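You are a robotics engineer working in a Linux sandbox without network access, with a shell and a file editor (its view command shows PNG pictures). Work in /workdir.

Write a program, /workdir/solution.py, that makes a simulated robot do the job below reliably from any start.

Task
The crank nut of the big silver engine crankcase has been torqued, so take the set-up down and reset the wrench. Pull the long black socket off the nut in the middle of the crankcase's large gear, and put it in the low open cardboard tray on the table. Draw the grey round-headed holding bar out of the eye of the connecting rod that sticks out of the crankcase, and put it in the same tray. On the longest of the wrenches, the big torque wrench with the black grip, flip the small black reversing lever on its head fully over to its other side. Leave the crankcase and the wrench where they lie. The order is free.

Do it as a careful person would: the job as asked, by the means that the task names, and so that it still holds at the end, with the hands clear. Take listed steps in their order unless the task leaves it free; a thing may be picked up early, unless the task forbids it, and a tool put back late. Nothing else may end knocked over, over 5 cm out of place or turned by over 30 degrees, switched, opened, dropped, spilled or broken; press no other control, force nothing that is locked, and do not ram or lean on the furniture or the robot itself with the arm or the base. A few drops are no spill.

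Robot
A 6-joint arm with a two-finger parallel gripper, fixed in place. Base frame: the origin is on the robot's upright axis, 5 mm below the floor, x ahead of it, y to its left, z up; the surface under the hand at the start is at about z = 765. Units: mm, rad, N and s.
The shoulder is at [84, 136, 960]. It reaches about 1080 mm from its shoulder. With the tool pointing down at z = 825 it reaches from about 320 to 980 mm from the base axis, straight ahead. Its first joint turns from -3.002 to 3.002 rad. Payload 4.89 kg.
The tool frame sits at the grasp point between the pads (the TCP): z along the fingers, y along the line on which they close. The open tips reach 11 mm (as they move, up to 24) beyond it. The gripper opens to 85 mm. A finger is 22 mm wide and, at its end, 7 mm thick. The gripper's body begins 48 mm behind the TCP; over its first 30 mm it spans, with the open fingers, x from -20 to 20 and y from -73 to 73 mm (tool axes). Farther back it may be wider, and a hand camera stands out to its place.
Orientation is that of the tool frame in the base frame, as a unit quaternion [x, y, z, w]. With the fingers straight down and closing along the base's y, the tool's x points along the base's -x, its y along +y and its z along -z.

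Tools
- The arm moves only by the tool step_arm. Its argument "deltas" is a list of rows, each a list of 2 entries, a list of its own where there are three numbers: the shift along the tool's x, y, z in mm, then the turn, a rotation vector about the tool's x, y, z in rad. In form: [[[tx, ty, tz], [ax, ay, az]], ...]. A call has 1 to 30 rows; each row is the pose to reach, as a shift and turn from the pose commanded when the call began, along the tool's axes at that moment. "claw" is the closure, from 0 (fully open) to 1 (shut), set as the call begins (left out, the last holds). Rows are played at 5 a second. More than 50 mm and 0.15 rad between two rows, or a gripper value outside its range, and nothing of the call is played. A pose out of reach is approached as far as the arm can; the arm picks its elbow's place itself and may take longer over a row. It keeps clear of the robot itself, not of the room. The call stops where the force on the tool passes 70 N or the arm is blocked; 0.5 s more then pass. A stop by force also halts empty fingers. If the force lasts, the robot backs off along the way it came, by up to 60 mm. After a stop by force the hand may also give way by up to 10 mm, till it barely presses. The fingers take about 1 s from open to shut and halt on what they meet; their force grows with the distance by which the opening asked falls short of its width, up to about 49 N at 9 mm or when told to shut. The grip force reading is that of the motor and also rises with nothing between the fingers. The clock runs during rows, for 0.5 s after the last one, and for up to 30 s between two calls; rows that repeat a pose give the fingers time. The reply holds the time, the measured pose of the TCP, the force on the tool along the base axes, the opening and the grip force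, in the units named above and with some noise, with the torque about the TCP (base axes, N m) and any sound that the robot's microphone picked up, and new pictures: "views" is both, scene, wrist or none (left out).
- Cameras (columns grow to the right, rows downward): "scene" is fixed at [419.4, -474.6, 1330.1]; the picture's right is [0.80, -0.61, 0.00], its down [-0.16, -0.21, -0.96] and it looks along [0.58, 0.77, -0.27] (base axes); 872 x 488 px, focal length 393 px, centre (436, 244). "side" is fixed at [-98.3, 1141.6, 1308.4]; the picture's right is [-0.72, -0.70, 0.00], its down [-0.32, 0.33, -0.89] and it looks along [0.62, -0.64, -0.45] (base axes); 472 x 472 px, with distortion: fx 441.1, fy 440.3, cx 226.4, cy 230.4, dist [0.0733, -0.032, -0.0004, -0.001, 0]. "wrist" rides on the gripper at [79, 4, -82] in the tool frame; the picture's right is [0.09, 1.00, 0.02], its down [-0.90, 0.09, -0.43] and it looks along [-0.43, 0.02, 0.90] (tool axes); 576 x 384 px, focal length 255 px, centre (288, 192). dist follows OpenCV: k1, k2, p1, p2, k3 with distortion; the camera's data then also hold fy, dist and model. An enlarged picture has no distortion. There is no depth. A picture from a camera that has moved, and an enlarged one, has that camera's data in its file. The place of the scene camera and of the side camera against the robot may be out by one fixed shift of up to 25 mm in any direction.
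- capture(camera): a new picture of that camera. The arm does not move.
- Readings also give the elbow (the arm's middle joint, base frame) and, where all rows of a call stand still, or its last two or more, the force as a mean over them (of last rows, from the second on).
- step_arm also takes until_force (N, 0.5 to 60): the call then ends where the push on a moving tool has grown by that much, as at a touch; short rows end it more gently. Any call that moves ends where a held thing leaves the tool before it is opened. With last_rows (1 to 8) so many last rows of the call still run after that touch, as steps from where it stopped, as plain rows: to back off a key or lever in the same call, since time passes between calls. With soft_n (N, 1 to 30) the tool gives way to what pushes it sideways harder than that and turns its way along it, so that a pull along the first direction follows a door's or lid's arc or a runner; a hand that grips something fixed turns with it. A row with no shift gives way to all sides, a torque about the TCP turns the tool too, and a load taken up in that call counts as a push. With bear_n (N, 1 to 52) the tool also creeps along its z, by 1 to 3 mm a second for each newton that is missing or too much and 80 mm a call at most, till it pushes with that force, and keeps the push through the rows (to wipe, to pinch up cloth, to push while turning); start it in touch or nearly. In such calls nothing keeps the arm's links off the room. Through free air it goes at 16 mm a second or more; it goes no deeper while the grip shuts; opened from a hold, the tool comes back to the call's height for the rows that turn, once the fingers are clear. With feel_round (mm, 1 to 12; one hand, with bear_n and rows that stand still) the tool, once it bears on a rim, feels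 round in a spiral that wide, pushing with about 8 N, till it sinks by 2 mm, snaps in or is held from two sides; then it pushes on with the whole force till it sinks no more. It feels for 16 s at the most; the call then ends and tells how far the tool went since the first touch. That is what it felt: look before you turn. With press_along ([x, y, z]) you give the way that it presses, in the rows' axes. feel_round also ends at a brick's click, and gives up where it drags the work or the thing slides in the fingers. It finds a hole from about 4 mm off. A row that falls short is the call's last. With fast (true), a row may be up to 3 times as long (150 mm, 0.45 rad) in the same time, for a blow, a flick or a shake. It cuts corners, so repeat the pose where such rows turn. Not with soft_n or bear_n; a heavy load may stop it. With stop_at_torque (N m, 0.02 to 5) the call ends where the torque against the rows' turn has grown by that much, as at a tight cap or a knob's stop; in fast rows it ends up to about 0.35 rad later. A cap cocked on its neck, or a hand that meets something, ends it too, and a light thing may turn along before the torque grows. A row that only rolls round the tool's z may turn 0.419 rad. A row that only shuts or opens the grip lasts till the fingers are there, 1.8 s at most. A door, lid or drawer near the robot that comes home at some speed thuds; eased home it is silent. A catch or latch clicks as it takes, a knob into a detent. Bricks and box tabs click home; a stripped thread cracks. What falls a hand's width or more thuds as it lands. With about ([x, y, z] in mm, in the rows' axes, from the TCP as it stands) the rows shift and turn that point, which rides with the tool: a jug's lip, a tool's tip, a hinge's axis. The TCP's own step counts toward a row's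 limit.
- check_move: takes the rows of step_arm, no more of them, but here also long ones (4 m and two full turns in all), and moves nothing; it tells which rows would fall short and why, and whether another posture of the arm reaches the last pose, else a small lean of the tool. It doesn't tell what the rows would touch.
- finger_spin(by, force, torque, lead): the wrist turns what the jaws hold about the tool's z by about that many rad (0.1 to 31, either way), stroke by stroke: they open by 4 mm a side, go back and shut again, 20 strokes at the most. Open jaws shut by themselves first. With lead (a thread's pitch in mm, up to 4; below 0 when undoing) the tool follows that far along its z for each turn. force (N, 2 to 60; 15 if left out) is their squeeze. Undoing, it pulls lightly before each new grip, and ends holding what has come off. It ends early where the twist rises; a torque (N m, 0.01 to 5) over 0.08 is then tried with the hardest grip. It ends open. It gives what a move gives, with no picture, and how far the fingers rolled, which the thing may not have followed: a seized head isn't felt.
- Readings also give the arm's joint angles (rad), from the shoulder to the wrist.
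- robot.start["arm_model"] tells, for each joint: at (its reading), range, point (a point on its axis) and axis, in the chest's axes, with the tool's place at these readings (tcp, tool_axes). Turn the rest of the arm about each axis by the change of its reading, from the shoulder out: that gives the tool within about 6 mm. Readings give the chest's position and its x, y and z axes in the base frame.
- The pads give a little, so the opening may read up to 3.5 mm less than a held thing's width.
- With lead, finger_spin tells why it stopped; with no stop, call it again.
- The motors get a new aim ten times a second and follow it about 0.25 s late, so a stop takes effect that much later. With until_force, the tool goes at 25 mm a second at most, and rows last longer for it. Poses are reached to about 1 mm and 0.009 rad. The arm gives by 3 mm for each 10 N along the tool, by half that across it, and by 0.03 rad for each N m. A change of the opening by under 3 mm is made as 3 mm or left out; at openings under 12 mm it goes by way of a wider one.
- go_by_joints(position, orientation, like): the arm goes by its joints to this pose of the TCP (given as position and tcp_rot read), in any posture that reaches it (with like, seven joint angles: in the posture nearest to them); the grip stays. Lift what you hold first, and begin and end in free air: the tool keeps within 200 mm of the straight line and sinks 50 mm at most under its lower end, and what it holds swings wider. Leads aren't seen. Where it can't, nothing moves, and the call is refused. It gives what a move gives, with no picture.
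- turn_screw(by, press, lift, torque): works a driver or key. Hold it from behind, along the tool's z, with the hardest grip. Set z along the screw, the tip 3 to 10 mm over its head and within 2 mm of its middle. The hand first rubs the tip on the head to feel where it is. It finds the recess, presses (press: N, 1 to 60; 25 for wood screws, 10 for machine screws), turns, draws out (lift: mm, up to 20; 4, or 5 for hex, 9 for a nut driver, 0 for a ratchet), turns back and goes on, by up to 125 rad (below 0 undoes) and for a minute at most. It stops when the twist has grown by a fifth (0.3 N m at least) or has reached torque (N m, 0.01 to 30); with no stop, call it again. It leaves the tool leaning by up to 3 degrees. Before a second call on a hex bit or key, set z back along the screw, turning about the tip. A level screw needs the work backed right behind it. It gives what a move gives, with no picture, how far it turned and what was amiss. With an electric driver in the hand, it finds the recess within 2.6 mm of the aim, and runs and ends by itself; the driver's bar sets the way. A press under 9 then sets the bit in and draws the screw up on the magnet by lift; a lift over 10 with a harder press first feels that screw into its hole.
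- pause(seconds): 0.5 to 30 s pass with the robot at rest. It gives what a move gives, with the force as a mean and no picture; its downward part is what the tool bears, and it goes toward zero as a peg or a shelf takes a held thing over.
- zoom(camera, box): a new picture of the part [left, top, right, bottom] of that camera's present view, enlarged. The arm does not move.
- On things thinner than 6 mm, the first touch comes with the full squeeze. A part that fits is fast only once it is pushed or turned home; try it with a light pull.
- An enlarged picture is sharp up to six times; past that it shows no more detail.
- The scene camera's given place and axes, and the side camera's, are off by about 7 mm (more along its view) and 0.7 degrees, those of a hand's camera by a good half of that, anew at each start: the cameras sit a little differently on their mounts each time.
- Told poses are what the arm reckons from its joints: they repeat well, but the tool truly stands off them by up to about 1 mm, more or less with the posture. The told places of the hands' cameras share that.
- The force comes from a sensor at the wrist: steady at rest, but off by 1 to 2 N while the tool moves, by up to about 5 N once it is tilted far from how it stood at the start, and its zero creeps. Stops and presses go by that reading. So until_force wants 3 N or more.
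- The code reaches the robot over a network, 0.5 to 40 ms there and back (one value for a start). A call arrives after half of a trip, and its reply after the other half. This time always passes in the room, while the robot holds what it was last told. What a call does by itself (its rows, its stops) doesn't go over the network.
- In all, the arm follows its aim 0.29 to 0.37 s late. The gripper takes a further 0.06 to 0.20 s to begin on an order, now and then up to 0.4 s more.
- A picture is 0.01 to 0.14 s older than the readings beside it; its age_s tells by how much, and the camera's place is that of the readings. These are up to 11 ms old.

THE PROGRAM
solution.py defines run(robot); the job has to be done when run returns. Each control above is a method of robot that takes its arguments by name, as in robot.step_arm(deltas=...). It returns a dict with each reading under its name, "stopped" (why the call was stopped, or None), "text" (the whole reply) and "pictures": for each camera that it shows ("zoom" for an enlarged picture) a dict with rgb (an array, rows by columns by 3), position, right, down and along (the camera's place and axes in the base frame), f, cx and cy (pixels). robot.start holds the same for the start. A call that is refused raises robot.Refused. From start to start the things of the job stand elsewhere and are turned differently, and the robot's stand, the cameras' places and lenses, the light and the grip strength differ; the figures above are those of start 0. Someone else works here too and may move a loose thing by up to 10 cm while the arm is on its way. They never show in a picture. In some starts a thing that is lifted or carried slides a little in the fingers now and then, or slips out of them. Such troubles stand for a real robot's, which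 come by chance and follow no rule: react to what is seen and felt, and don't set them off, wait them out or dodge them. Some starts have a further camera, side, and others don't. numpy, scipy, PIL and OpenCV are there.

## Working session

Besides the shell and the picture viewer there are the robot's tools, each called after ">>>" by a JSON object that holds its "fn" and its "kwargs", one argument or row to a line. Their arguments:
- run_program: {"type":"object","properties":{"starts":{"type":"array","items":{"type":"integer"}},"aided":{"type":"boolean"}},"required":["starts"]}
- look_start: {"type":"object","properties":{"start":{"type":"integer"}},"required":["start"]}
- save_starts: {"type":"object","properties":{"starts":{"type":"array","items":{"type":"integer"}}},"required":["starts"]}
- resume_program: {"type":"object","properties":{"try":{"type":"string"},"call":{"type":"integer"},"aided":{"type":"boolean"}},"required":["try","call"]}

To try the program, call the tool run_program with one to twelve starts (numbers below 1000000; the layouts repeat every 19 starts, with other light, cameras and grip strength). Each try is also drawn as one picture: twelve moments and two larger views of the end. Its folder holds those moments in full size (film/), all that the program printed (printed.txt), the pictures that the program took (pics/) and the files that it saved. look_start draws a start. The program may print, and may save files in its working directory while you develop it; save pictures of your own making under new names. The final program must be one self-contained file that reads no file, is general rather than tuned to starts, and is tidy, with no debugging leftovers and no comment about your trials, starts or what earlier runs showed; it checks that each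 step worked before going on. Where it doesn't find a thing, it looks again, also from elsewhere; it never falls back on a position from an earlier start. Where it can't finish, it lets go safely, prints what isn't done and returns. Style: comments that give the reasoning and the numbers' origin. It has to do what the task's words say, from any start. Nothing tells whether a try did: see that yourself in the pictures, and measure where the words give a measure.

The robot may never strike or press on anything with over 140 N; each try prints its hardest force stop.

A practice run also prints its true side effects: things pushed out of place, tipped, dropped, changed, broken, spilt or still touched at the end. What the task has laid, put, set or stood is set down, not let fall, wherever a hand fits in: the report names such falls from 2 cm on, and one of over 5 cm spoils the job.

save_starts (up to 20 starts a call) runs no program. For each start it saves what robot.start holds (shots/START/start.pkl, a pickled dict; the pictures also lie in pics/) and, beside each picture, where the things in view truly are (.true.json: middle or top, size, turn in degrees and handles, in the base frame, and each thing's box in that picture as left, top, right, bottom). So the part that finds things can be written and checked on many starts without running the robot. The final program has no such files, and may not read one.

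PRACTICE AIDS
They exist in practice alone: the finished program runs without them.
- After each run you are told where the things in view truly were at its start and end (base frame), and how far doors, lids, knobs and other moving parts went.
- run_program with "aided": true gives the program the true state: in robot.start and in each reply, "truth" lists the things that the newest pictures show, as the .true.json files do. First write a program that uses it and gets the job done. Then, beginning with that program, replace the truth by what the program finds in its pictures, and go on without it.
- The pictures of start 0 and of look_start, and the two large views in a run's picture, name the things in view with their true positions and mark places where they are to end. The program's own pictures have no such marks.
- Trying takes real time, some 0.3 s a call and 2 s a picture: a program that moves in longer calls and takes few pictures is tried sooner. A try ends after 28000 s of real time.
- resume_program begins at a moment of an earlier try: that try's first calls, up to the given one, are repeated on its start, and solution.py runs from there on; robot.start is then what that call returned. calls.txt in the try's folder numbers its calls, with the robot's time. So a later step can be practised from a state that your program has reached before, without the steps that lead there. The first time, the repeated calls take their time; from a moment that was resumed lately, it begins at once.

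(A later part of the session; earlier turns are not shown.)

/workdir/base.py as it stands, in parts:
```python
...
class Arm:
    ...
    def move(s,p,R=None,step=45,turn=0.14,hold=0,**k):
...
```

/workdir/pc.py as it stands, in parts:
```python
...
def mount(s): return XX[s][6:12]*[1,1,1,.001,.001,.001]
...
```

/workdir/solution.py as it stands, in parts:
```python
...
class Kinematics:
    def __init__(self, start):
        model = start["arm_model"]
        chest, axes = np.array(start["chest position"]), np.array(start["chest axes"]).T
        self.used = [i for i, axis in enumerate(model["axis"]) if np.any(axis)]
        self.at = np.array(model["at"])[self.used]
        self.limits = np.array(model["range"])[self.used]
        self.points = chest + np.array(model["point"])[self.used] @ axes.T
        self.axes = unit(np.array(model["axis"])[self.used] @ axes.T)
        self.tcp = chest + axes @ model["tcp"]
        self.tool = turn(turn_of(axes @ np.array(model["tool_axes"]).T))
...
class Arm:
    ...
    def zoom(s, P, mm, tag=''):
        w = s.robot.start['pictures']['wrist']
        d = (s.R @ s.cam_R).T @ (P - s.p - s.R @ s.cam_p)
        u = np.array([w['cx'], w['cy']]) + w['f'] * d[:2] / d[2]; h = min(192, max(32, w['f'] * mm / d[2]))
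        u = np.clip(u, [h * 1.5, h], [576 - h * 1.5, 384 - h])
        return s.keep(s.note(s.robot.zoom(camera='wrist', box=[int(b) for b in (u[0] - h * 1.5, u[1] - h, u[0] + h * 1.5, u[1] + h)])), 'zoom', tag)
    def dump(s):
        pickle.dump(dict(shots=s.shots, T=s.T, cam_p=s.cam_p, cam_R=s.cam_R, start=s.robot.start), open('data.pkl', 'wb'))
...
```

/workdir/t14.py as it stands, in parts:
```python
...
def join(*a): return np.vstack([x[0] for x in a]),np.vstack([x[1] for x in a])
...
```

View /workdir/v/a.png

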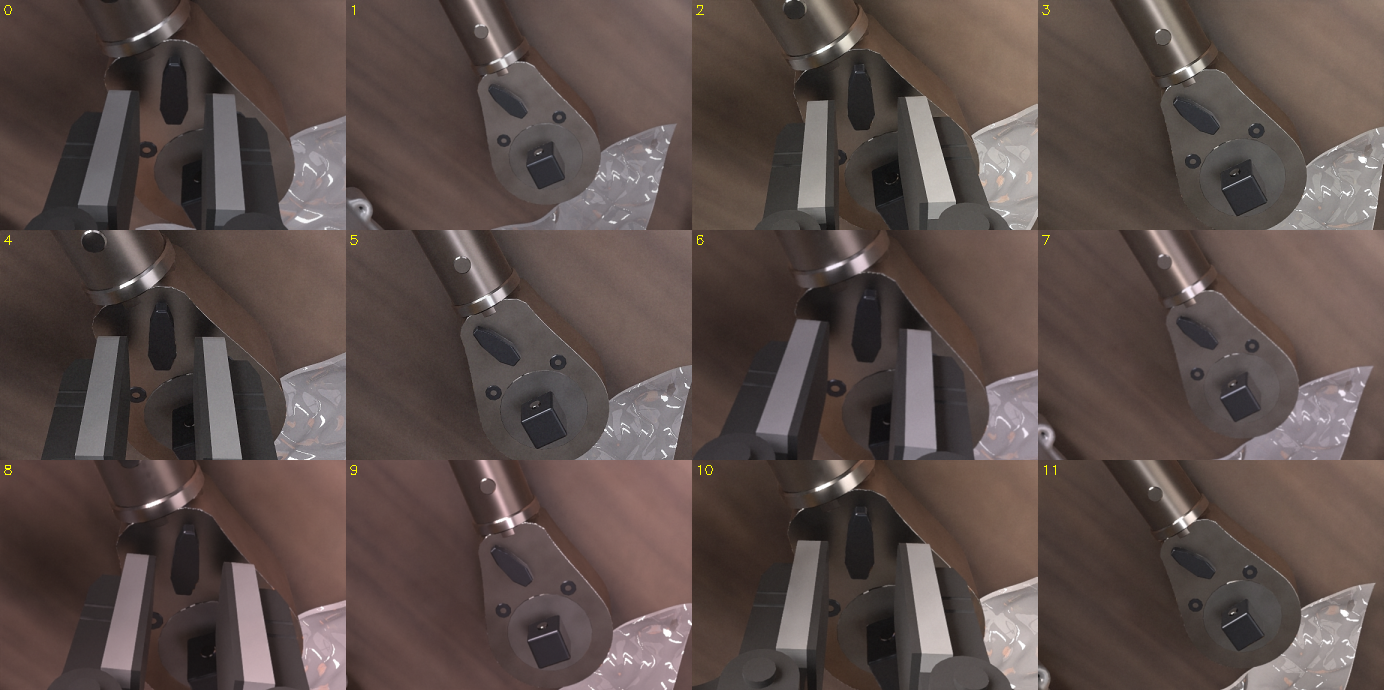

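```bash
cd /workdir && mkdir -p src && cat > src/a_base.py <<'E'
"""Take down the crank-nut set-up and reset the big torque wrench.

Everything is found with the hand camera, by laying drawings of the parts over its pictures:
first roughly in an overview, then exactly in enlarged close views. The crankcase's bolt holes
also serve to calibrate that camera. Heights at which something is set down or gripped close to
a surface are found by touch. Units are mm, rad and N, in the robot's base frame.
"""
import copy

import cv2
import numpy as np
from scipy.optimize import least_squares
from scipy.spatial.transform import Rotation


class Setback(Exception):
    """A step did not work out; it can be tried again after a new look."""


# ---------------------------------------------------------------------------------- geometry

UP = np.array([0.0, 0.0, 1.0])
TAU = 2 * np.pi


def unit(v):
    return np.asarray(v, float) / np.linalg.norm(v, axis=-1, keepdims=True)


def distance(a, b):
    return np.linalg.norm(np.subtract(a, b), axis=-1)


def wrap(angle, period=TAU):
    return (angle + period / 2) % period - period / 2


def turn(vector):
    return Rotation.from_rotvec(vector).as_matrix()


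def turn_of(matrix):
    return Rotation.from_matrix(matrix).as_rotvec()


def heading(angle):
    return np.array([np.cos(angle), np.sin(angle), 0.0])


def frame(z, x):
    """Axes, as columns, with this z and an x as near to the given one as possible."""
    z = unit(z)
    x = unit(x - z * np.dot(x, z))
    return np.column_stack([x, np.cross(z, x), z])


def flat(xy, z=0.0):
    return np.column_stack([xy, np.full(len(xy), float(z))])


def grid(xs, ys, z=0.0):
    return flat([(x, y) for x in xs for y in ys], z)


def lattice(centre, radius, step):
    """Evenly spaced points on a level disc."""
    steps = np.arange(-radius, radius + step, step)
    points = grid(steps, steps)
    return centre + points[distance(points, 0) <= radius]


def circle(radius, count, centre=(0, 0, 0)):
    return np.add(centre, [radius * heading(k * TAU / count) for k in range(count)])


def ring(radius, count, centre=(0, 0, 0)):
    """Points on a circle, and their outward normals."""
    return circle(radius, count, centre), circle(1, count)


def outline(corners, spacing, closed=True):
    """Points along a level, anticlockwise polygon, and their outward normals."""
    corners = np.vstack([corners, corners[:1]]) if closed else corners
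    sides = np.diff(corners, axis=0)
    run = np.r_[0, np.cumsum(distance(sides, 0))]
    at = np.arange(spacing / 2, run[-1], spacing)
    side = np.searchsorted(run, at) - 1
    ahead = unit(sides[side])
    return corners[side] + ahead * (at - run[side])[:, None], np.cross(ahead, UP)


def joined(*outlines):
    return tuple(np.vstack(column) for column in zip(*outlines))


def placed(points, poses):
    """A part's points at each of the poses (x, y, z, yaw and, if given, a size factor)."""
    poses = np.atleast_2d(poses)
    cos, sin = np.cos(poses[:, 3:4]), np.sin(poses[:, 3:4])
    x, y, z = np.asarray(points, float).T
    turned = np.stack([cos * x - sin * y, sin * x + cos * y, z + 0 * cos], axis=-1)
    return poses[:, None, :3] + turned * (poses[:, None, 4:] if poses.shape[1] > 4 else 1)


# ------------------------------------------------------------------------------------ seeing

# Wood is light in red and dark in blue: red shows dark things on it best, blue silver ones.
RED, BLUE, GREY = (1, 0, 0), (0, 0, 1), (1 / 3, 1 / 3, 1 / 3)


class Picture:
    """A picture of the hand camera in which points of the room can be looked up."""

    def __init__(self, data, tcp, tool, opening, mount):
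        KEEP.append((dict(data), tcp, tool, opening, mount.copy(), TAG[0]))  #DBG
        # Logarithms make contrasts independent of the light; the 12 tames the grain in shadows.
        self.log = np.log(data["rgb"].astype(np.float32) + 12)
        self.f, self.centre = data["f"], np.array([data["cx"], data["cy"]]) - 0.5
        self.tool = tool
        self.told_eye = np.array(data["position"])
        self.told_axes = turn(turn_of(np.column_stack([data["right"], data["down"], data["along"]])))
        self.correct(mount)
        self.layers = {}
        self.hidden = self.behind_fingers(tcp, opening)

    def correct(self, mount):
        """Allow for the shift (tool axes) and turn (camera axes) of the camera on its bracket."""
        self.eye = self.told_eye + self.tool @ mount[:3]
        self.axes = self.told_axes @ turn(mount[3:])

    def behind_fingers(self, tcp, opening):
        """The pixels covered by two boxes round each finger: its pad and its linkage."""
        mask = np.zeros(self.log.shape[:2], np.uint8)
        half, tip = opening / 2, fingertip(opening)
        boxes = [(14, (half - 3, half + 17), (-30, tip + 4)),
                 (23, (half - 12, min(76, half + 45)), (-55, tip - 40))]
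        for side in (-1, 1):
            for width, ys, zs in boxes:
                box = np.array([(x, side * y, z) for x in (-width, width) for y in ys for z in zs])
                corners = self.pixels(tcp + box @ self.tool.T).astype(np.int32)
                cv2.fillConvexPoly(mask, cv2.convexHull(corners), 1)
        return mask > 0

    def in_frame(self, origin, axes):
        """The same picture, for points that are given in a part's own frame."""
        view = copy.copy(self)
        view.eye, view.axes = (self.eye - origin) @ axes, axes.T @ self.axes
        return view

    def pixels(self, points):
        seen = (points - self.eye) @ self.axes
        return seen[..., :2] / np.maximum(seen[..., 2:], 1) * self.f + self.centre

    def shows(self, points):
        u, v = np.moveaxis(np.rint(self.pixels(points)).astype(int), -1, 0)
        rows, columns = self.hidden.shape
        return (u >= 0) & (u < columns) & (v >= 0) & (v < rows) & ~self.hidden[v % rows, u % columns]

    def read(self, points, colour, blur):
        """Log brightness, blurred over so many mm, at a table of points; NaN where unseen."""
        sigma = round(max(0.5, blur * self.f / distance(points[:, 0].mean(axis=0), self.eye)), 1)
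        if (colour, sigma) not in self.layers:
            layer = cv2.GaussianBlur(self.log @ np.float32(colour), (0, 0), sigma)
            self.layers[colour, sigma] = np.where(self.hidden, np.float32("nan"), layer)
        return cv2.remap(self.layers[colour, sigma], self.pixels(points).astype(np.float32), None,
                         cv2.INTER_LINEAR, borderValue=np.nan)


class Pattern:
    """How a part looks. match(picture, poses, blur) rates poses: 0 for no likeness, 1 at best."""

    def score(self, pictures, poses, blur):
        return np.mean([self.match(picture, poses, blur) for picture in pictures], axis=0)

    def scan(self, picture, places, yaws, blur, keep=1, apart=60):
        """The best few poses out of all these places and yaws."""
        places = places[picture.shows(places)]
        if not len(places):
            return []
        scores = np.array([self.match(picture, flat(places, yaw), blur) for yaw in yaws])
        best, poses = scores.max(axis=0), []
        for _ in range(keep):
            i = best.argmax()
            poses.append(np.r_[places[i], yaws[scores[:, i].argmax()]])
            best[distance(places, places[i]) < apart] = -1
        return poses

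    def fit(self, pictures, guess, spread, blur):
        """(score, pose) near a guess: a cloud of trial poses contracts round its best members."""
        random = np.random.default_rng(0)
        trials = guess + np.multiply(spread, random.standard_normal((400, len(guess))))
        trials[0] = guess
        for _ in range(10):
            scores = self.score(pictures, trials, blur)
            best = trials[np.argsort(-scores)[:25]]
            scatter = random.standard_normal((200, 25)) @ (best - best.mean(axis=0)) / 4.5
            trials = np.vstack([best[0], best[:8].mean(axis=0) + scatter])
        return scores.max(), best[0]


class Sketch(Pattern):
    """Patches (points, shade from 0 to 1), rated by their correlation with the picture."""

    def __init__(self, colour, *patches):
        self.colour = colour
        self.points = np.vstack([points for points, _ in patches])
        shades = np.concatenate([np.full(len(points), shade) for points, shade in patches])
        self.shades = unit(shades - shades.mean())

    def match(self, picture, poses, blur):
        values = picture.read(placed(self.points, poses), self.colour, blur)
        count = np.maximum(1, np.isfinite(values).sum(axis=1, keepdims=True))
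        values = np.nan_to_num(values - np.nansum(values, axis=1, keepdims=True) / count)
        # Contrasts under 10 % are wood grain or shading and must not add up to a likeness.
        return values @ self.shades / np.sqrt((values ** 2 + 0.1 ** 2).sum(axis=1))


class Edges(Pattern):
    """An outline, rated by the share of it along which the picture has an edge of its direction.

    Where dark_inside is false, either side of the edge may be the darker one.
    """

    def __init__(self, line, dark_inside=True, colour=GREY):
        (self.points, self.normals), self.dark_inside, self.colour = line, dark_inside, colour

    def match(self, picture, poses, blur):
        out = 1.5 * blur * self.normals
        ahead = np.cross(UP, out)
        probes = placed(np.vstack([self.points + step for step in (out, -out, ahead, -ahead)]), poses)
        outside, inside, front, back = np.split(picture.read(probes, self.colour, blur), 4, axis=1)
        across, along = outside - inside, front - back
        # An edge counts half when it is 14 degrees off or has a contrast of only 4.5 %.
        votes = across * np.where(self.dark_inside, np.abs(across), across)
        return np.nan_to_num(votes / (across ** 2 + (4 * along) ** 2 + 0.045 ** 2)).mean(axis=1)


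class AllOf(Pattern):
    """Patterns that must all be there: the weakest makes up half of the score."""

    def __init__(self, *parts):
        self.parts = parts

    def match(self, picture, poses, blur):
        scores = np.array([part.match(picture, poses, blur) for part in self.parts])
        return (scores.mean(axis=0) + scores.min(axis=0)) / 2


def best_of(fits):
    return max(fits, key=lambda fit: fit[0], default=(0.0, None))


E
cat > src/b_parts.py <<'E'
# --------------------------------------------------------------------------------- the parts
# All sizes are the parts' own, in their own frames, measured in straightened close pictures.

# Crankcase. Its origin is where the crank's axis (z) meets the gasket face; y runs along the
# casting's long arm. Lying on its back, it holds that face at this slope and height.
CASE_SLOPE = turn([0, -0.464, 0])
CASE_HEIGHT = 156.5
BOLT_HOLES = np.array([(-102.6, -15.7, 0.0), (-76.4, -71.7, -0.4), (52.4, -48.4, 0.8),
                       (59.5, 14.1, -0.7), (62.1, 74.9, 0.6), (12.2, 63.3, 0.2),
                       (-51.7, 57.3, -0.2), (-107.4, 76.8, 0.6), (-109.8, 45.2, 0.7)])
BOLT_HOLE = Edges(ring(2.4, 16))
ALL_BOLT_HOLES = Edges(joined(*[ring(2.4, 8, hole) for hole in BOLT_HOLES]))


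def crankcase_sketch():
    """A bright gasket line round a dark gear and a black socket, and the bright long arm."""
    gasket, out = outline(flat([(-113, 40), (-107, 0), (-87, -62), (-72, -80), (-50, -72),
                                (-30, -65), (30, -56), (53, -48), (59, 14), (71, 34), (71, 60),
                                (60, 74), (35, 73), (10, 61), (-60, 54), (-106, 61)]), 14)
    patches = [(gasket, 1), (gasket - 10 * out, 0.35), ((gasket + 14 * out)[gasket[:, 0] < -70], 0.3),
               (circle(44, 14), 0.4), (circle(28, 6), 0.4), (np.outer(range(0, 90, 12), UP), 0),
               (flat([(-57, -43), (-75, -30), (-70, -10), (66, -25), (70, 0)]), 0.8),
               (grid((-65, -15), range(100, 300, 35), -40), 0.85),
               (grid((-125, 50), range(120, 260, 35), -40), 0.35)]
    return Sketch(BLUE, *[(points @ CASE_SLOPE.T, shade) for points, shade in patches])


CRANKCASE = crankcase_sketch()

# Socket: 78 long and 33 to 36 thick; its top is a dark disc with a black square hole.
SOCKET_LENGTH, SOCKET_WIDTH = 78, 35
SOCKET_SEAT = np.array([0.0, 0.0, 88.0])            # its top while on the nut, crankcase frame
SOCKET_TOP = AllOf(Edges(ring(16.5, 32)), Sketch(GREY, (circle(4, 8), 0), (circle(12, 12), 1)))

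# Holding bar: 117 long, with a head 40 across and 21 thick that has a 12 mm hole in a recess.
BAR_LENGTH, BAR_HEAD_RADIUS, BAR_HEAD_WIDTH = 117, 20, 21
BAR_SEAT = np.array([5.5, -93.5, 12.9])             # its head while in the rod's eye, crankcase frame
BAR_AXIS = unit([-4.6, 1.2, 38])                    # the eye's axis
BAR_FACING = unit([0.06, -1, -0.04])                # the normal of the head's flat side
BAR_HOLE = Edges(ring(6, 20, (0, 0, 9)))

# Tray: origin on the table under its middle. Its size varies by a few percent.
TRAY_HALF, TRAY_RIM, TRAY_FLOOR = np.array([88.5, 108.5]), 50, 4


def tray_sides(z, spacing):
    corners = flat(TRAY_HALF * [(-1, -1), (1, -1), (1, 1), (-1, 1), (-1, -1)], z)
    return [outline(corners[i:i + 2], spacing, closed=False) for i in range(4)]


def tray_edges(spacing):
    """Rim and foot of each wall. A lit wall can be lighter than the table, but the floor is dark."""
    walls = []
    for rim, foot in zip(tray_sides(TRAY_RIM, spacing), tray_sides(TRAY_FLOOR, 2 * spacing)):
        points, normals = joined(rim, (foot[0] - foot[1], foot[1]))
        walls.append(Edges((points, normals), points[:, 2] < TRAY_RIM, RED))
    return AllOf(*walls)


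TRAY = AllOf(*[Sketch(RED, (rim - 45 * out, 0), (rim - 12 * out, 0.2), (rim + 12 * out, 1),
                      (rim + 35 * out, 1)) for rim, out in tray_sides(TRAY_RIM, 36)])
TRAY_EDGES_ROUGH, TRAY_EDGES = tray_edges(25), tray_edges(10)

# Big torque wrench: 484 long, twice as much as any other. In the overview its origin is the
# middle of the shaft and x runs towards the head: a dark shaft and a thicker black grip.
WRENCH_HEIGHT = 14
WRENCH_TO_LEVER = np.array([200.0, 0.0, 10.0])
SHAFT, HANDLE = range(-70, 171, 30), (-225, -190, -157)
WRENCH = AllOf(
    *[Sketch(RED, (grid(SHAFT, [7 * side]), 0.3), (grid(SHAFT, [22 * side]), 0.9),
             (grid(HANDLE, [9 * side]), 0), (grid(HANDLE, [29 * side]), 1)) for side in (-1, 1)],
    Sketch(RED, (grid(HANDLE, (-8, 8)), 0), (grid(HANDLE, (-30, 30)), 1),
           (grid((-275, -250), (-8, 8)), 1), (grid((-135, -90), (-1, 1)), 1),
           (grid((205, 220, 235), [0]), 0)))

# Its head: origin on the face at the lever's pivot, x towards the square drive.
HEAD_RIM = outline(np.vstack([(-14, -12.7, 0),
                              [(24.5, 0, 0) + 23.4 * heading(a) for a in np.linspace(-1.85, 1.85, 12)],
                              (-14, 12.7, 0)]), 6, closed=False)
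SCREWS = (10, 13, 0), (10, -13, 0)
HEAD_ROUGH = AllOf(
    Sketch(GREY, (circle(4, 8, (25, 0, 12)), 0), (circle(15, 10, (25, 0, 0)), 1)),
    Sketch(GREY, (grid((-1, -3), (-1, 1)), 0), (flat([(6, -4), (6, 4), (0, -9), (0, 9)]), 1)),
    Edges(joined(*[ring(2.9, 6, screw) for screw in SCREWS])))
HEAD = AllOf(*[Edges(ring(2.9, 12, screw)) for screw in SCREWS], Edges(HEAD_RIM, False),
             Edges(outline(flat([(18.7, -6.3), (31.3, -6.3), (31.3, 6.3), (18.7, 6.3)], 14), 3.15), False))

# The lever: x from its pivot to its tip. Its stops are 25 degrees to either side of the shaft.
LEVER = Edges(outline(flat([(-2.5, -2), (4, -3.7), (16, -1.9), (16, 1.9), (4, 3.7), (-2.5, 2)], 3.5), 1.5))
LEVER_STOP = np.radians(25)


E
cat > src/c_arm.py <<'E'
# ----------------------------------------------------------------------------------- the arm

FULL_OPENING = 85


def fingertip(opening):
    """How far the tips reach beyond the TCP: they swing on an arc, from 11 mm open to 24 mm shut."""
    return 24 - 13 * (opening / FULL_OPENING) ** 2


class Kinematics:
    """The arm's own model, to tell what is in reach and to swing round the base in an arc."""

    def __init__(self, start):
        model = start["arm_model"]
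        chest, axes = np.array(start["chest position"]), np.array(start["chest axes"]).T
        self.used = [i for i, axis in enumerate(model["axis"]) if np.any(axis)]
        self.at = np.array(model["at"])[self.used]
        self.limits = np.array(model["range"])[self.used]
        self.points = chest + np.array(model["point"])[self.used] @ axes.T
        self.axes = unit(np.array(model["axis"])[self.used] @ axes.T)
        self.tcp = chest + axes @ model["tcp"]
        self.tool = turn(turn_of(axes @ np.array(model["tool_axes"]).T))
        self.base = self.points[0] * [1, 1, 0]

    def bearing(self, point):
        return np.arctan2(point[1] - self.base[1], point[0] - self.base[0])

    def forward(self, joints):
        """The TCP, the tool's axes, and a point on and the direction of each joint's axis."""
        rotation, shift, points, axes = np.eye(3), np.zeros(3), [], []
        for point, axis, step in zip(self.points, self.axes, turn(self.axes * (joints - self.at)[:, None])):
            points.append(rotation @ point + shift)
            axes.append(rotation @ axis)
            rotation, shift = rotation @ step, shift + rotation @ (point - step @ point)
        return rotation @ self.tcp + shift, rotation @ self.tool, np.array(points), np.array(axes)

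    def solve(self, tcp, tool):
        """Joint angles for a pose, well off a stretched elbow or wrist; None if there are none."""
        joints = self.at.copy()
        joints[0] += wrap(self.bearing(tcp) - self.bearing(self.tcp))
        rest = self.forward(joints)[1].T @ tool
        joints[5] += np.arctan2(rest[1, 0] - rest[0, 1], rest[0, 0] + rest[1, 1])
        for _ in range(40):
            at, axes_now, points, axes = self.forward(joints)
            miss = np.r_[(tcp - at) / 300, turn_of(tool @ axes_now.T)]   # 300 mm weigh as one radian
            if np.abs(miss).max() < 1e-4:
                joints[5] = wrap(joints[5])
                free = np.all((joints > self.limits[:, 0] + 0.03) & (joints < self.limits[:, 1] - 0.03))
                return joints if free and joints[2] > 0.25 and 0.3 < joints[4] < 2.84 else None
            slopes = np.vstack([np.cross(axes, at - points).T / 300, axes.T])
            step = np.linalg.solve(slopes.T @ slopes + 1e-3 * np.eye(6), slopes.T @ miss)
            joints += step * min(1.0, 0.4 / np.abs(step).max())
        return None


class Arm:
    """Moves to poses of the base frame, grips, and takes pictures."""

    def __init__(self, robot):
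        self.robot = robot
        self.model = Kinematics(robot.start)
        self.note(robot.start)
        self.mount = np.zeros(6)
        self.lens = Picture(robot.start["pictures"]["wrist"], self.tcp, self.tool, self.opening, self.mount)
        self.lens = self.lens.in_frame(self.tcp, self.tool)

    def note(self, reading):
        self.reading = reading
        self.tcp = np.array(reading["position"])
        self.tool = Rotation.from_quat(reading["tcp_rot"]).as_matrix()
        self.opening = reading["gripper_width"]

    def outward(self, point):
        return heading(self.model.bearing(point))

    def reaches(self, tcp, tool):
        return self.model.solve(tcp, tool) is not None

    def play(self, poses, **options):
        """Go through the poses. True if a touch that was asked for ended the move."""
        for first in range(0, len(poses), 30):
            rows = [[((tcp - self.tcp) @ self.tool).tolist(), turn_of(self.tool.T @ tool).tolist()]
                    for tcp, tool in poses[first:first + 30]]
            self.note(self.robot.step_arm(deltas=rows, **options))
            stopped = self.reading["stopped"]
            if stopped and ("until_force" in options or "stop_at_torque" in options):
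                return True
            if stopped:
                raise Setback(f"the arm was stopped: {stopped}")
            if distance(self.tcp, poses[first + len(rows) - 1][0]) > 10:
                raise Setback("the arm fell short of a pose")
        return False

    def line(self, tcp, tool=None, step=30, **options):
        """Go straight to a pose, so many mm a row."""
        swing = np.zeros(3) if tool is None else turn_of(self.tool.T @ tool)
        rows = int(max(distance(tcp, self.tcp) / step, distance(swing, 0) / 0.1)) + 1
        shares = np.minimum(1, np.arange(1, rows + 2) / rows)
        return self.play([(self.tcp + (tcp - self.tcp) * s, self.tool @ turn(swing * s)) for s in shares],
                         **options)

    def travel(self, tcp, tool):
        """Go to a pose with all joints turning evenly, which never winds the wrist into its stop."""
        goal = self.model.solve(tcp, tool)
        if goal is None:
            raise Setback("a pose is out of reach")
        now = np.array(self.reading["joint angles"])[self.model.used]
        shares = np.linspace(0, 1, 41)
        way = [self.model.forward(now + (goal - now) * s) for s in shares]
        # Rows of 38 mm or 0.11 rad leave a margin to the limits of 50 mm and 0.15 rad.
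        rows = np.cumsum([0] + [max(distance(a[0], b[0]) / 38, distance(turn_of(a[1].T @ b[1]), 0) / 0.11)
                                for a, b in zip(way, way[1:])])
        poses = []
        for s in np.interp(np.linspace(0, rows[-1], int(rows[-1]) + 2)[1:], rows, shares):
            at, axes = self.model.forward(now + (goal - now) * s)[:2]
            poses.append((at + (self.tcp - way[0][0]) * (1 - s), axes))
        self.play(poses + [(tcp, tool)] * 2)

    def grip(self, opening):
        """Drive the jaws to this opening; five rows give them the second they need."""
        self.play([(self.tcp, self.tool)] * 5, claw=1 - opening / FULL_OPENING)

    def aim(self, target, range_, along, down, lift=0.0):
        """Bring the camera to look at a point, which then lies by the angle lift over the picture's middle.

        Where the view is out of reach, the camera looks more and more from the robot's side.
        """
        for lean in np.arange(0, 0.8, 0.08):
            sight = frame(unit(along) + self.outward(target) * lean, np.cross(down, along))
            tool = sight @ turn([-lift, 0, 0]) @ self.lens.axes.T
            tcp = target - sight[:, 2] * range_ - tool @ self.lens.eye
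            if self.reaches(tcp, tool):
                return self.travel(tcp, tool)
        raise Setback("a view is out of reach")

    def picture(self, target=None, radius=None):
        """The whole view, or an enlarged one of so many mm round a point."""
        if target is None:
            data = self.robot.capture(camera="wrist")["pictures"]["wrist"]
        else:
            size = np.array(self.lens.hidden.shape[::-1])
            point = (target - self.tcp) @ self.tool
            depth = (point - self.lens.eye) @ self.lens.axes[:, 2]
            half = size / 2 * np.clip(2 * radius * self.lens.f / depth / size[1], 1 / 6, 1)
            middle = np.clip(self.lens.pixels(point), half, size - half)
            box = [int(edge) for edge in np.r_[middle - half, middle + half]]
            data = self.robot.zoom(camera="wrist", box=box)["pictures"]["zoom"]
        return Picture(data, self.tcp, self.tool, self.opening, self.mount)


E
cat > src/d_job.py <<'E'
# ----------------------------------------------------------------------------------- finding

CLEAR = 340      # TCP height over the table at which a hanging bar clears the tallest bottles (225)


class Bench:
    """Finds the things on the table and keeps what is known of them."""

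    def __init__(self, arm):
        self.arm = arm
        self.table = 765.0                  # the stated height, until the crankcase is measured
        self.origin = self.axes = None      # the crankcase's frame
        self.socket_top = self.bar_head = None      # None unless seen in their seats
        self.tray = self.head = None        # poses of the tray and of the wrench's head

    def rise(self):
        """Back the hand out along its fingers and up, to where it can swing freely."""
        arm = self.arm
        if arm.tcp[2] < self.table + CLEAR - 60:
            arm.line(arm.tcp - arm.tool[:, 2] * 60)
            arm.line(self.overhead(arm.tcp, arm.tool))

    def overhead(self, point, tool):
        """The place at carrying height over a point, or as near to it as the arm reaches."""
        tcp = np.r_[point[:2], max(point[2], self.table + CLEAR)]
        for _ in range(20):
            if self.arm.reaches(tcp + self.arm.outward(tcp) * 10, tool):
                break
            tcp -= self.arm.outward(tcp) * 15
        return tcp

    def search(self, name, pattern, height, step, yaws, least, confirm):
        """Take overviews further and further to both sides, until confirm accepts a likely pose."""
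        arm = self.arm
        self.rise()
        first = arm.model.bearing(arm.tcp if self.origin is None else self.origin)
        for reach, swing in [(r, s) for r in (790, 640) for s in (0, 0.4, -0.4, -0.8, 0.8, 1.2, -1.2)]:
            out = heading(first + swing)
            TAG[0] = 'overview'  #DBG
            try:
                arm.aim(arm.model.base + out * reach + UP * self.table, 740, out * 0.58 - UP, out)
            except Setback:
                continue
            picture = arm.picture()
            places = lattice(arm.model.base + UP * (self.table + height), 1080, step)
            fits = [pattern.fit([picture], pose, (6, 6, 0, 0.06), 2.5)
                    for pose in pattern.scan(picture, places, yaws, 5, keep=4)]
            dbg(name, 'swing', swing, sorted(fits, key=lambda fit: -fit[0])[:2])  #DBG
            score, pose = best_of(fits)
            if score > least and confirm(pose):
                return
        raise Setback(f"the {name} is nowhere to be seen")

    def find_crankcase(self):
        # The sketch rates the crankcase over 0.6, other things under 0.55.
        self.search("crankcase", CRANKCASE, CASE_HEIGHT, 12, np.arange(36) * TAU / 36, 0.55,
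                    self.measure_crankcase)

    def sight_holes(self, picture, slack):
        """{index: pixel} of the bolt holes, which may together be off by about slack mm."""
        view = picture.in_frame(self.origin, self.axes)
        poses = ALL_BOLT_HOLES.scan(view, lattice(np.zeros(3), slack, 1), slack * np.arange(-5, 6) / 800, 1.2)
        sightings = {}
        for pose in poses:
            pose = ALL_BOLT_HOLES.fit([view], pose, (0.7, 0.7, slack / 3, 0.007), 1)[1]
            for i, hole in enumerate(placed(BOLT_HOLES, pose)[0]):
                score, at = BOLT_HOLE.fit([view], np.r_[hole, 0], (0.7, 0.7, 0, 0), 0.7)
                if score > 0.55:
                    sightings[i] = view.pixels(at[:3])
        return sightings

    def measure_crankcase(self, pose):
        """Measure the crankcase from four sides, and the socket and the bar on it."""
        arm = self.arm
        self.origin, self.axes = pose[:3], turn(UP * pose[3]) @ CASE_SLOPE
        views = []
        # Rolling and tilting the camera between views separates its own error from the part's
        # place. The last view faces the flat side of the bar's head. Directions: crankcase frame.
        for along, down in (((0, 0, -1), (1, 0.5, 0)), ((0, -0.25, -1), (0.5, -1, 0)),
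                            ((-0.1, 0.4, -1), (-0.5, 1, 0)), ((-0.1, 0.9, -1), (1, 0.5, 0))):
            middle = self.origin + self.axes @ (-15, -10, 0)
            TAG[0] = 'case'  #DBG
            arm.aim(middle, 320, self.axes @ along, self.axes @ down)
            picture = arm.picture(middle, 120)
            if not views:
                pose = CRANKCASE.fit([picture], pose, (8, 8, 8, 0.06), 2)[1]
                self.origin, self.axes = pose[:3], turn(UP * pose[3]) @ CASE_SLOPE
            views.append((picture, self.sight_holes(picture, 12)))
            dbg('holes', sorted(views[-1][1]))  #DBG
            if len(views[0][1]) < 5:
                break
            misfit = self.adjust(views)
            dbg('adjust', misfit, self.origin, arm.mount * [1, 1, 1, 1e3, 1e3, 1e3])  #DBG
        if sum(len(holes) >= 4 for _, holes in views) < 3 or misfit > 0.8:
            self.origin, arm.mount = None, np.zeros(6)
            return False
        self.table = self.origin[2] - CASE_HEIGHT
        pictures = [picture.in_frame(self.origin, self.axes) for picture, _ in views]
        score, top = SOCKET_TOP.fit(pictures, np.r_[SOCKET_SEAT, 0], (2, 2, 4, 0), 0.7)
        dbg('socket top', score, top)  #DBG
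        self.socket_top = self.origin + self.axes @ top[:3] if score > 0.4 else None
        side = frame(BAR_FACING, BAR_AXIS)
        score, hole = BAR_HOLE.fit([pictures[-1].in_frame(BAR_SEAT, side)], np.zeros(4), (4, 4, 0, 0), 0.7)
        dbg('bar hole', score, hole)  #DBG
        self.bar_head = self.origin + self.axes @ (BAR_SEAT + side @ hole[:3]) if score > 0.5 else None
        return True

    def adjust(self, views):
        """Fit the crankcase's frame and the camera's mount to the sightings; gives the misfit in pixels."""
        def misses(x):
            axes = self.axes @ turn(x[3:6])
            holes = self.origin + x[:3] + BOLT_HOLES @ axes.T
            # Each term is in units of its usual error: the mount's 3 mm and 5 mrad, the slope's
            # 10 mrad and a sighting's 0.3 pixels.
            terms = [x[6:9] / 3, x[9:] / 0.005, (axes[2] - CASE_SLOPE[2]) / 0.01]
            for picture, sightings in views:
                picture.correct(x[6:])
                terms += [(picture.pixels(holes[i]) - pixel) / 0.3 for i, pixel in sightings.items()]
            return np.concatenate(terms)

        x = least_squares(misses, np.zeros(12), x_scale="jac", loss="soft_l1", f_scale=2).x
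        misfit = 0.3 * np.median(np.abs(misses(x)[9:]))
        self.origin, self.axes, self.arm.mount = self.origin + x[:3], self.axes @ turn(x[3:6]), x[6:]
        return misfit

    def check_crankcase(self):
        """From where the hand is, make sure that the crankcase still lies as it was measured."""
        TAG[0] = 'check_case'  #DBG
        view = self.arm.picture(self.origin, 130).in_frame(self.origin, self.axes)
        score, shift = ALL_BOLT_HOLES.fit([view], np.zeros(4), (0.5, 0.5, 0, 0), 0.8)
        dbg('check case', score, shift)  #DBG
        # The socket and the fingers hide up to half of the holes.
        if score < 0.25 or distance(shift[:2], 0) > 2.5:
            self.origin = None
            raise Setback("the crankcase has been moved")

    def find_tray(self):
        """Look at the tray where it was, since it may have been moved, or else search for it."""
        if self.tray is None or not self.measure_tray(self.tray):
            self.search("tray", TRAY, 0, 15, np.arange(15) * np.pi / 15, 0.53, self.measure_tray)

    def measure_tray(self, pose):
        arm = self.arm
        self.rise()
        for _ in range(3):
            middle, out = np.r_[pose[:2], self.table], arm.outward(pose)
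            # In the picture's upper half the tray is clear of the fingers and of what they hold.
            TAG[0] = 'tray'  #DBG
            arm.aim(middle + UP * TRAY_RIM, 460, out * 0.3 - UP, out, lift=0.27)
            picture = arm.picture(middle, 170)
            poses = TRAY_EDGES_ROUGH.scan(picture, lattice(middle, 120, 5), np.arange(45) * np.pi / 45,
                                          2.5, keep=5, apart=12)
            fits = [TRAY_EDGES.fit([picture], np.r_[rough, 1], (3, 3, 0, 0.03, 0.02), 1) for rough in poses]
            score, pose = best_of(fit for fit in fits if abs(fit[1][4] - 1) < 0.09)
            dbg('tray', score, pose)  #DBG
            if score < 0.2:
                return False
            if distance(pose[:3], middle) < 40:
                if score < 0.3:
                    return False
                self.tray = pose
                return True
        return False

    def find_head(self):
        """Look at the wrench's head where it was, or else search for the wrench; sets the lever's angle."""
        if self.head is None or not self.measure_head(self.head):
            self.search("big torque wrench", WRENCH, WRENCH_HEIGHT, 10, np.arange(90) * TAU / 90, 0.62,
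                        lambda pose: self.measure_head(np.r_[placed([WRENCH_TO_LEVER], pose)[0, 0], pose[3]]))

    def measure_head(self, pose):
        """From straight above the polished face is bright, and its height does not shift its place."""
        arm = self.arm
        self.rise()
        TAG[0] = 'head'  #DBG
        middle = pose[:3] + heading(pose[3]) * 12
        arm.aim(middle, 390, -UP, np.cross(UP, arm.outward(middle)))
        picture = arm.picture(middle, 70)
        poses = HEAD_ROUGH.scan(picture, lattice(pose[:3], 60, 1.5), pose[3] + np.arange(-4, 5) * 0.08,
                                1.2, keep=3, apart=5)
        score, head = best_of(HEAD.fit([picture], rough, (0.8, 0.8, 0, 0.04), 0.5) for rough in poses)
        dbg('head', score, head)  #DBG
        if score < 0.45:
            return False
        angles = head[3] + np.pi + np.radians(np.arange(-35, 36))
        score, lever = best_of(LEVER.fit([picture], rough, (0.3, 0.3, 0, 0.03), 0.4)
                               for rough in LEVER.scan(picture, head[None, :3], angles, 0.5))
        if score < 0.4:
            return False
        self.head, self.lever, self.head_picture = head, wrap(lever[3] - head[3] - np.pi), picture
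        dbg('lever', score, np.degrees(self.lever))  #DBG
        return True


# ----------------------------------------------------------------------------------- the job

class Job:
    def __init__(self, robot):
        self.arm = Arm(robot)
        self.bench = Bench(self.arm)
        self.lever_goal = None

    def go_over(self, tcp, tool):
        self.bench.rise()
        self.arm.travel(self.bench.overhead(tcp, tool), tool)
        self.arm.line(tcp, tool)

    def take(self, tcp, tool, width, way_out):
        arm = self.arm
        arm.grip(width + 20)
        arm.line(tcp - tool[:, 2] * 50, tool)
        if arm.line(tcp, tool, step=5, until_force=8):
            raise Setback("the fingers met something")
        arm.grip(0)
        if abs(arm.opening - width) > 4:
            raise Setback("the grip missed")
        if arm.line(arm.tcp + way_out * 60, step=5, until_force=40):
            raise Setback("it is stuck")
        arm.line(arm.tcp + way_out * 80)

    def lanes(self):
        tray = self.bench.tray
        out = self.arm.outward(tray)
        ahead = max((heading(tray[3] + k * TAU / 4) for k in range(4)), key=lambda d: d @ out)
        side = np.cross(UP, ahead)
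        return tray[:3] + UP * TRAY_FLOOR, out, ahead, side * -np.sign(side @ out)

    def socket(self):
        arm, bench = self.arm, self.bench
        bench.find_crankcase()
        bench.find_tray()
        x, _, axis = bench.axes.T
        tool, tcp = frame(x * np.tan(0.26) - axis, -x), bench.socket_top - axis * 18
        self.go_over(tcp - tool[:, 2] * 90, tool)
        bench.check_crankcase()
        self.take(tcp, tool, SOCKET_WIDTH, axis)
        bench.find_tray()
        floor, out, ahead, side = self.lanes()
        self.dirs = ahead, side
        tool, spot = frame(out * np.tan(0.26) - UP, -out), floor + ahead * 30 + side * 45
        self.go_over(spot + UP * 150, tool)
        arm.line(spot + UP * 90, tool)
        arm.line(spot + UP * 30, tool, step=3, until_force=4)
        dbg('H', arm.tcp[2] - floor[2])  #DBG
        TAG[0] = 'touch'; arm.picture()  #DBG
        arm.grip(50)

    def bar(self):
        arm, bench = self.arm, self.bench
        facing, axis = bench.axes @ BAR_FACING, bench.axes @ BAR_AXIS
        down = frame(facing, -UP)[:, 0]
        tool, tcp = frame(down, np.cross(down, facing)), bench.bar_head - down * 12
        self.go_over(tcp - down * 100, tool)
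        bench.check_crankcase()
        self.take(tcp, tool, BAR_HEAD_WIDTH, axis)
        bench.find_tray()
        floor = self.lanes()[0]
        ahead, side = self.dirs
        tool, spot = frame(ahead * np.tan(0.15) - UP, -ahead), floor - side * 30
        self.go_over(spot + UP * 170, tool)
        arm.line(spot + UP * 125, tool)
        arm.line(spot + UP * 60, tool, step=3, until_force=3)
        dbg('H', arm.tcp[2] - floor[2])  #DBG
        TAG[0] = 'touch'; arm.picture()  #DBG
        arm.grip(19)
        slope = np.arccos(min(1, (arm.tcp[2] - floor[2] - 15) / 105))
        tip = arm.tcp + 105 * (ahead * np.sin(slope) - UP * np.cos(slope))
        arm.play([(tip + 105 * (UP * np.cos(a) - ahead * np.sin(a)), tool) for a in np.linspace(slope, 1.55, 25)[1:]], until_force=16)
        dbg('H', arm.tcp[2] - floor[2])  #DBG
        arm.grip(40)
        bench.find_tray()

    def flip_lever(self):
        arm, bench = self.arm, self.bench
        bench.rise()
        arm.grip(FULL_OPENING)
        bench.find_head()
        if self.lever_goal is None:
            self.lever_goal = -LEVER_STOP * np.sign(bench.lever)
        along = heading(bench.head[3] + np.pi + bench.lever)
        tool = frame(-UP, along)
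        self.go_over(bench.head[:3] + along * 3 + UP * 110, tool)
        TAG[0] = 'head_near'  #DBG
        picture = arm.picture(bench.head[:3], 45)
        score, head = HEAD.fit([picture, bench.head_picture], bench.head, (0.5, 0.5, 1.5, 0.01), 0.5)
        dbg('near', score, head - bench.head, HEAD.fit([picture], bench.head, (0.5, 0.5, 0, 0.01), 0.5))  #DBG
        pivot = head[:3]
        arm.grip(16)
        arm.line(pivot + along * 3 + UP * 45, tool)
        arm.line(pivot + along * 3 + UP * 15, tool, step=1.5, until_force=4)
        dbg('H', arm.tcp[2] - pivot[2])  #DBG
        arm.line(arm.tcp + UP * 1.2, tool)
        arm.grip(4)
        swing = self.lever_goal - bench.lever + np.sign(self.lever_goal) * np.radians(2)
        turns = [turn(UP * a) for a in np.linspace(0, swing, 30)[1:]]
        arm.play([(pivot + t @ (arm.tcp - pivot), t @ arm.tool) for t in turns], stop_at_torque=0.4)
        arm.grip(16)
        bench.rise()
        arm.grip(FULL_OPENING)
        bench.find_head()


def run(robot):
    job = Job(robot)
    job.socket()
    job.bar()
    job.flip_lever()
E
cat > src/z_dev.py <<'E'


# ---- development only
import pickle, traceback, time
np.set_printoptions(precision=2, suppress=True, linewidth=250, legacy='1.25')
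KEEP, TAG, LOG = [], [''], []
def dbg(*a): LOG.append(' '.join(f'{x:.2f}' if isinstance(x, (float, np.floating)) else str(x) for x in a))
class Spy:
    def __init__(s, robot): s.r = robot; s.start = robot.start; s.Refused = robot.Refused; s.seen = {}; s.truth(robot.start)
    def truth(s, r):
        for t in r.get('truth') or []:
            if t['name'] in ('card tray', 'large torque wrench', 'engine crankcase', 'deep socket', 'crank holding bar'):
                p = t.get('centre') or t.get('top')
                if t['name'] not in s.seen or distance(p, s.seen[t['name']]) > 4: dbg('   TRUE', t['name'], p, t.get('yaw'), t.get('tilt')); s.seen[t['name']] = p
        for p in (r.get('pictures') or {}).values(): p['truth'] = r.get('truth')
    def __getattr__(s, name):
        def call(**k):
            HOOK(s, name, k)
            r = getattr(s.r, name)(**k); s.__dict__['n'] = s.__dict__.get('n', 0) + 1; s.truth(r)
            if 'position' in r and name not in ('zoom', 'capture'):
                extra = [l for l in r['text'].split('\n') if l.split(':')[0] not in ('clock', 'position', 'tcp_rot', 'wrist_force', 'wrist_torque', 'gripper_width', 'grasp_force', 'joint angles', 'elbow', 'chest position', 'chest axes', 'mean force') and 'joints allow' not in l]
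                dbg(f"  #{s.n} t={r['clock']} n={len(k.get('deltas', []))}", {a: b for a, b in k.items() if a != 'deltas'}, r['position'], 'F', r['wrist_force'], 'w', r['gripper_width'], 'g', r['grasp_force'], extra or '')
            return r
        return call
def HOOK(spy, name, k): pass
_run = run
_print = print
def print(*a): dbg('PRINT', *a); _print(*a)
def run(robot):
    t = time.process_time()
    try: _run(Spy(robot))
    except Exception: dbg(traceback.format_exc()); _print('CRASH', traceback.format_exc()[-300:])
    dbg('cpu', time.process_time() - t)
    open('log.txt', 'w').write('\n'.join(LOG) + '\n'); pickle.dump(KEEP, open('keep.pkl', 'wb'))
E
cat > build.sh <<'E'
#!/bin/bash
# build.sh dev [extra file] | final
cd /workdir
if [ "$1" = final ]; then cat src/[a-y]_*.py | grep -v '#DBG' > solution.py
else cat src/[a-y]_*.py src/z_dev.py $2 > solution.py; fi
cat src/[a-y]_*.py src/z_dev.py > dev.py
python -c "import solution" && wc -l solution.py
E
chmod +x build.sh; cp solution.py parts/aided_full.py; ./build.sh dev
```

```text
836 solution.py
```

>>> {"fn": "run_program", "kwargs": {
  "starts": [101,102,103],
  "aided": true
}}

```text
start 101: the program ran to its end; ended at 167 s after 77 calls; force stops 0; side effects: none; picture: runs/008_start101/film.png
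truly, at the start (base frame, mm): deep socket middle [828.0, 134.0, 960.0], turned -114.0 degrees; card tray top [523.0, 612.0, 764.0], turned 152.0 degrees; crank holding bar middle [816.0, 31.0, 898.0], turned -118.0 degrees; large torque wrench reversing lever middle [820.0, 337.0, 786.0], turned to -0.0 degrees (shut 0.0, open 50.0); funnel middle [464.0, 322.0, 822.0], turned -140.0 degrees; large starter gear middle [848.0, 122.0, 916.0], turned to 0.0 degrees (shut 0.0, open 360.0); large torque wrench middle [758.0, 235.0, 774.0], turned -123.0 degrees; small idler gear middle [910.0, 139.0, 937.0], turned to -0.0 degrees (shut 0.0, open 360.0); small torque wrench setting grip middle [737.0, 415.0, 777.0], turned to 0.0 degrees (shut 0.0, open 270.0); connecting rod middle [831.0, 61.0, 877.0], turned to -12.3 degrees (shut 0.0, open 360.0); crankshaft middle [866.0, 112.0, 876.0], turned to -0.2 degrees (shut 0.0, open 360.0); large torque wrench setting grip middle [626.0, 31.0, 779.0], turned to 0.0 degrees (shut 0.0, open 270.0); large torque wrench square drive middle [840.0, 361.0, 791.0], turned to -0.0 degrees (shut 0.0, open 360.0); cam chain middle [784.0, 37.0, 808.0], turned to -3.1 degrees (shut -100.0, open 100.0); engine crankcase middle [930.0, 249.0, 853.0], turned -114.0 degrees; cam chain middle [805.0, 33.0, 818.0], turned to -5.5 degrees (shut -100.0, open 100.0)
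truly, at the end (base frame, mm): deep socket middle [503.0, 661.0, 803.0], turned -28.0 degrees; card tray top [523.0, 612.0, 764.0], turned 152.0 degrees; crank holding bar middle [554.0, 600.0, 779.0], turned -29.0 degrees; large torque wrench reversing lever middle [825.0, 333.0, 786.0], turned to 50.0 degrees (shut 0.0, open 50.0); large torque wrench square drive middle [839.0, 361.0, 791.0], turned to -0.0 degrees (shut 0.0, open 360.0); crank nut middle [842.0, 126.0, 930.0], turned -114.0 degrees; small idler gear middle [910.0, 139.0, 937.0], turned to -0.0 degrees (shut 0.0, open 360.0); small torque wrench setting grip middle [737.0, 415.0, 777.0], turned to 0.0 degrees (shut 0.0, open 270.0); large starter gear middle [848.0, 122.0, 916.0], turned to 0.0 degrees (shut 0.0, open 360.0); engine crankcase middle [930.0, 249.0, 853.0], turned -114.0 degrees; bubble wrap middle [882.0, 409.0, 763.0]; small torque wrench middle [879.0, 468.0, 777.0], turned -160.0 degrees; large torque wrench middle [759.0, 233.0, 774.0], turned -122.0 degrees; taper punch middle [845.0, 486.0, 767.0], turned 110.0 degrees; can lid middle [913.0, 659.0, 942.0], turned -21.0 degrees; crankshaft middle [866.0, 112.0, 876.0], turned to -0.2 degrees (shut 0.0, open 360.0)
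truly, parts that move: large torque wrench reversing lever turns from 0 (shut) to 50 (open) degrees: -0 at the start, -0 to 50 on the way, 50 at the end; large starter gear turns from 0 (shut) to 360 (open) degrees: 0 at the start, 0 to 0 on the way, 0 at the end; small idler gear turns from 0 (shut) to 360 (open) degrees: -0 at the start, -0 to -0 on the way, -0 at the end; small torque wrench setting grip turns from 0 (shut) to 270 (open) degrees: 0 at the start, 0 to 0 on the way, 0 at the end; connecting rod turns from 0 (shut) to 360 (open) degrees: -12.3 at the start, -12.3 to -12 on the way, -12.3 at the end; crankshaft turns from 0 (shut) to 360 (open) degrees: -0.2 at the start, -0.2 to -0.2 on the way, -0.2 at the end; large torque wrench setting grip turns from 0 (shut) to 270 (open) degrees: 0 at the start, 0 to 0 on the way, 0 at the end; large torque wrench square drive turns from 0 (shut) to 360 (open) degrees: -0 at the start, -0 to -0 on the way, -0 at the end

start 102: the program ran to its end; ended at 166 s after 77 calls; force stops 0; side effects: none; picture: runs/008_start102/film.png
truly, at the start (base frame, mm): deep socket middle [817.0, 234.0, 962.0], turned -106.0 degrees; card tray top [496.0, 566.0, 765.0], turned -91.0 degrees; crank holding bar middle [819.0, 130.0, 900.0], turned -110.0 degrees; large torque wrench reversing lever middle [781.0, 434.0, 788.0], turned to -0.0 degrees (shut 0.0, open 50.0)
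truly, at the end (base frame, mm): deep socket middle [455.0, 598.0, 804.0], turned -29.0 degrees; card tray top [496.0, 566.0, 765.0], turned -91.0 degrees; crank holding bar middle [529.0, 572.0, 780.0], turned -1.0 degrees; large torque wrench reversing lever middle [786.0, 431.0, 788.0], turned to 49.9 degrees (shut 0.0, open 50.0); large torque wrench square drive middle [797.0, 461.0, 792.0], turned to 0.0 degrees (shut 0.0, open 360.0); crank nut middle [832.0, 228.0, 931.0], turned -106.0 degrees; small torque wrench setting grip middle [688.0, 499.0, 778.0], turned to 0.0 degrees (shut 0.0, open 270.0); small idler gear middle [896.0, 250.0, 938.0], turned to -0.0 degrees (shut 0.0, open 360.0); large starter gear middle [838.0, 225.0, 917.0], turned to 0.0 degrees (shut 0.0, open 360.0); engine crankcase middle [901.0, 361.0, 854.0], turned -106.0 degrees; bubble wrap middle [832.0, 514.0, 765.0]; small torque wrench middle [821.0, 571.0, 779.0], turned -152.0 degrees; large torque wrench middle [733.0, 324.0, 776.0], turned -115.0 degrees; can lid middle [829.0, 766.0, 944.0], turned -14.0 degrees; taper punch middle [785.0, 585.0, 768.0], turned 118.0 degrees; crankshaft middle [856.0, 217.0, 877.0], turned to -0.2 degrees (shut 0.0, open 360.0)
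truly, parts that move: large torque wrench reversing lever turns from 0 (shut) to 50 (open) degrees: -0 at the start, -0 to 49.9 on the way, 49.9 at the end; large starter gear turns from 0 (shut) to 360 (open) degrees: 0 at the start, 0 to 0 on the way, 0 at the end; small idler gear turns from 0 (shut) to 360 (open) degrees: -0 at the start, -0 to -0 on the way, -0 at the end; crankshaft turns from 0 (shut) to 360 (open) degrees: -0.2 at the start, -0.2 to -0.2 on the way, -0.2 at the end; connecting rod turns from 0 (shut) to 360 (open) degrees: -12.3 at the start, -12.3 to -12.3 on the way, -12.3 at the end; cam chain turns from -100 (shut) to 100 (open) degrees: -1.5 at the start, -1.5 to -1.5 on the way, -1.5 at the end; chain tensioner guide turns from 0 (shut) to 12 (open) degrees: -0 at the start, -0 to -0 on the way, -0 at the end; cam chain turns from -100 (shut) to 100 (open) degrees: 1.4 at the start, 1.4 to 1.4 on the way, 1.4 at the end

start 103: the program ran to its end; ended at 179 s after 83 calls; force stops 0; side effects: none; picture: runs/008_start103/film.png
truly, at the start (base frame, mm): deep socket middle [435.0, 720.0, 952.0], turned -63.0 degrees; card tray top [37.0, 630.0, 756.0], turned -24.0 degrees; crank holding bar middle [508.0, 646.0, 890.0], turned -66.0 degrees; large torque wrench reversing lever middle [272.0, 840.0, 778.0], turned to -0.0 degrees (shut 0.0, open 50.0); lid middle [267.0, 392.0, 967.0], turned 79.0 degrees; low cardboard tray middle [37.0, 630.0, 777.0], turned -24.0 degrees
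truly, at the end (base frame, mm): deep socket middle [91.0, 643.0, 795.0], turned 11.0 degrees; card tray top [37.0, 630.0, 756.0], turned -24.0 degrees; crank holding bar middle [12.0, 650.0, 770.0], turned -25.0 degrees; large torque wrench reversing lever middle [278.0, 843.0, 778.0], turned to 50.0 degrees (shut 0.0, open 50.0); large torque wrench square drive middle [265.0, 872.0, 783.0], turned to 0.0 degrees (shut 0.0, open 360.0); crank nut middle [450.0, 726.0, 922.0], turned -63.0 degrees; small idler gear middle [482.0, 787.0, 928.0], turned to -0.0 degrees (shut 0.0, open 360.0); large starter gear middle [457.0, 728.0, 908.0], turned to 0.0 degrees (shut 0.0, open 360.0); small torque wrench setting grip middle [159.0, 824.0, 769.0], turned to 0.0 degrees (shut 0.0, open 270.0); engine crankcase middle [409.0, 871.0, 845.0], turned -62.0 degrees; bubble wrap middle [254.0, 934.0, 755.0]; small torque wrench middle [206.0, 968.0, 769.0], turned -108.0 degrees; can lid middle [77.0, 1114.0, 934.0], turned 30.0 degrees; large torque wrench middle [313.0, 728.0, 766.0], turned -71.0 degrees; taper punch middle [170.0, 953.0, 758.0], turned 162.0 degrees; crankshaft middle [476.0, 735.0, 868.0], turned to -0.2 degrees (shut 0.0, open 360.0)
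truly, parts that move: large torque wrench reversing lever turns from 0 (shut) to 50 (open) degrees: -0 at the start, -0 to 50 on the way, 50 at the end; large starter gear turns from 0 (shut) to 360 (open) degrees: 0 at the start, 0 to 0 on the way, 0 at the end; small idler gear turns from 0 (shut) to 360 (open) degrees: -0 at the start, -0 to -0 on the way, -0 at the end; crankshaft turns from 0 (shut) to 360 (open) degrees: -0.2 at the start, -0.2 to -0.2 on the way, -0.2 at the end; connecting rod turns from 0 (shut) to 360 (open) degrees: -12.3 at the start, -12.3 to -12.1 on the way, -12.3 at the end; cam chain turns from -100 (shut) to 100 (open) degrees: -1.5 at the start, -1.5 to -1.5 on the way, -1.5 at the end; cam chain turns from -100 (shut) to 100 (open) degrees: 1.4 at the start, 1.4 to 1.4 on the way, 1.4 at the end; chain tensioner guide turns from 0 (shut) to 12 (open) degrees: -0 at the start, -0 to -0 on the way, -0 at the end
```

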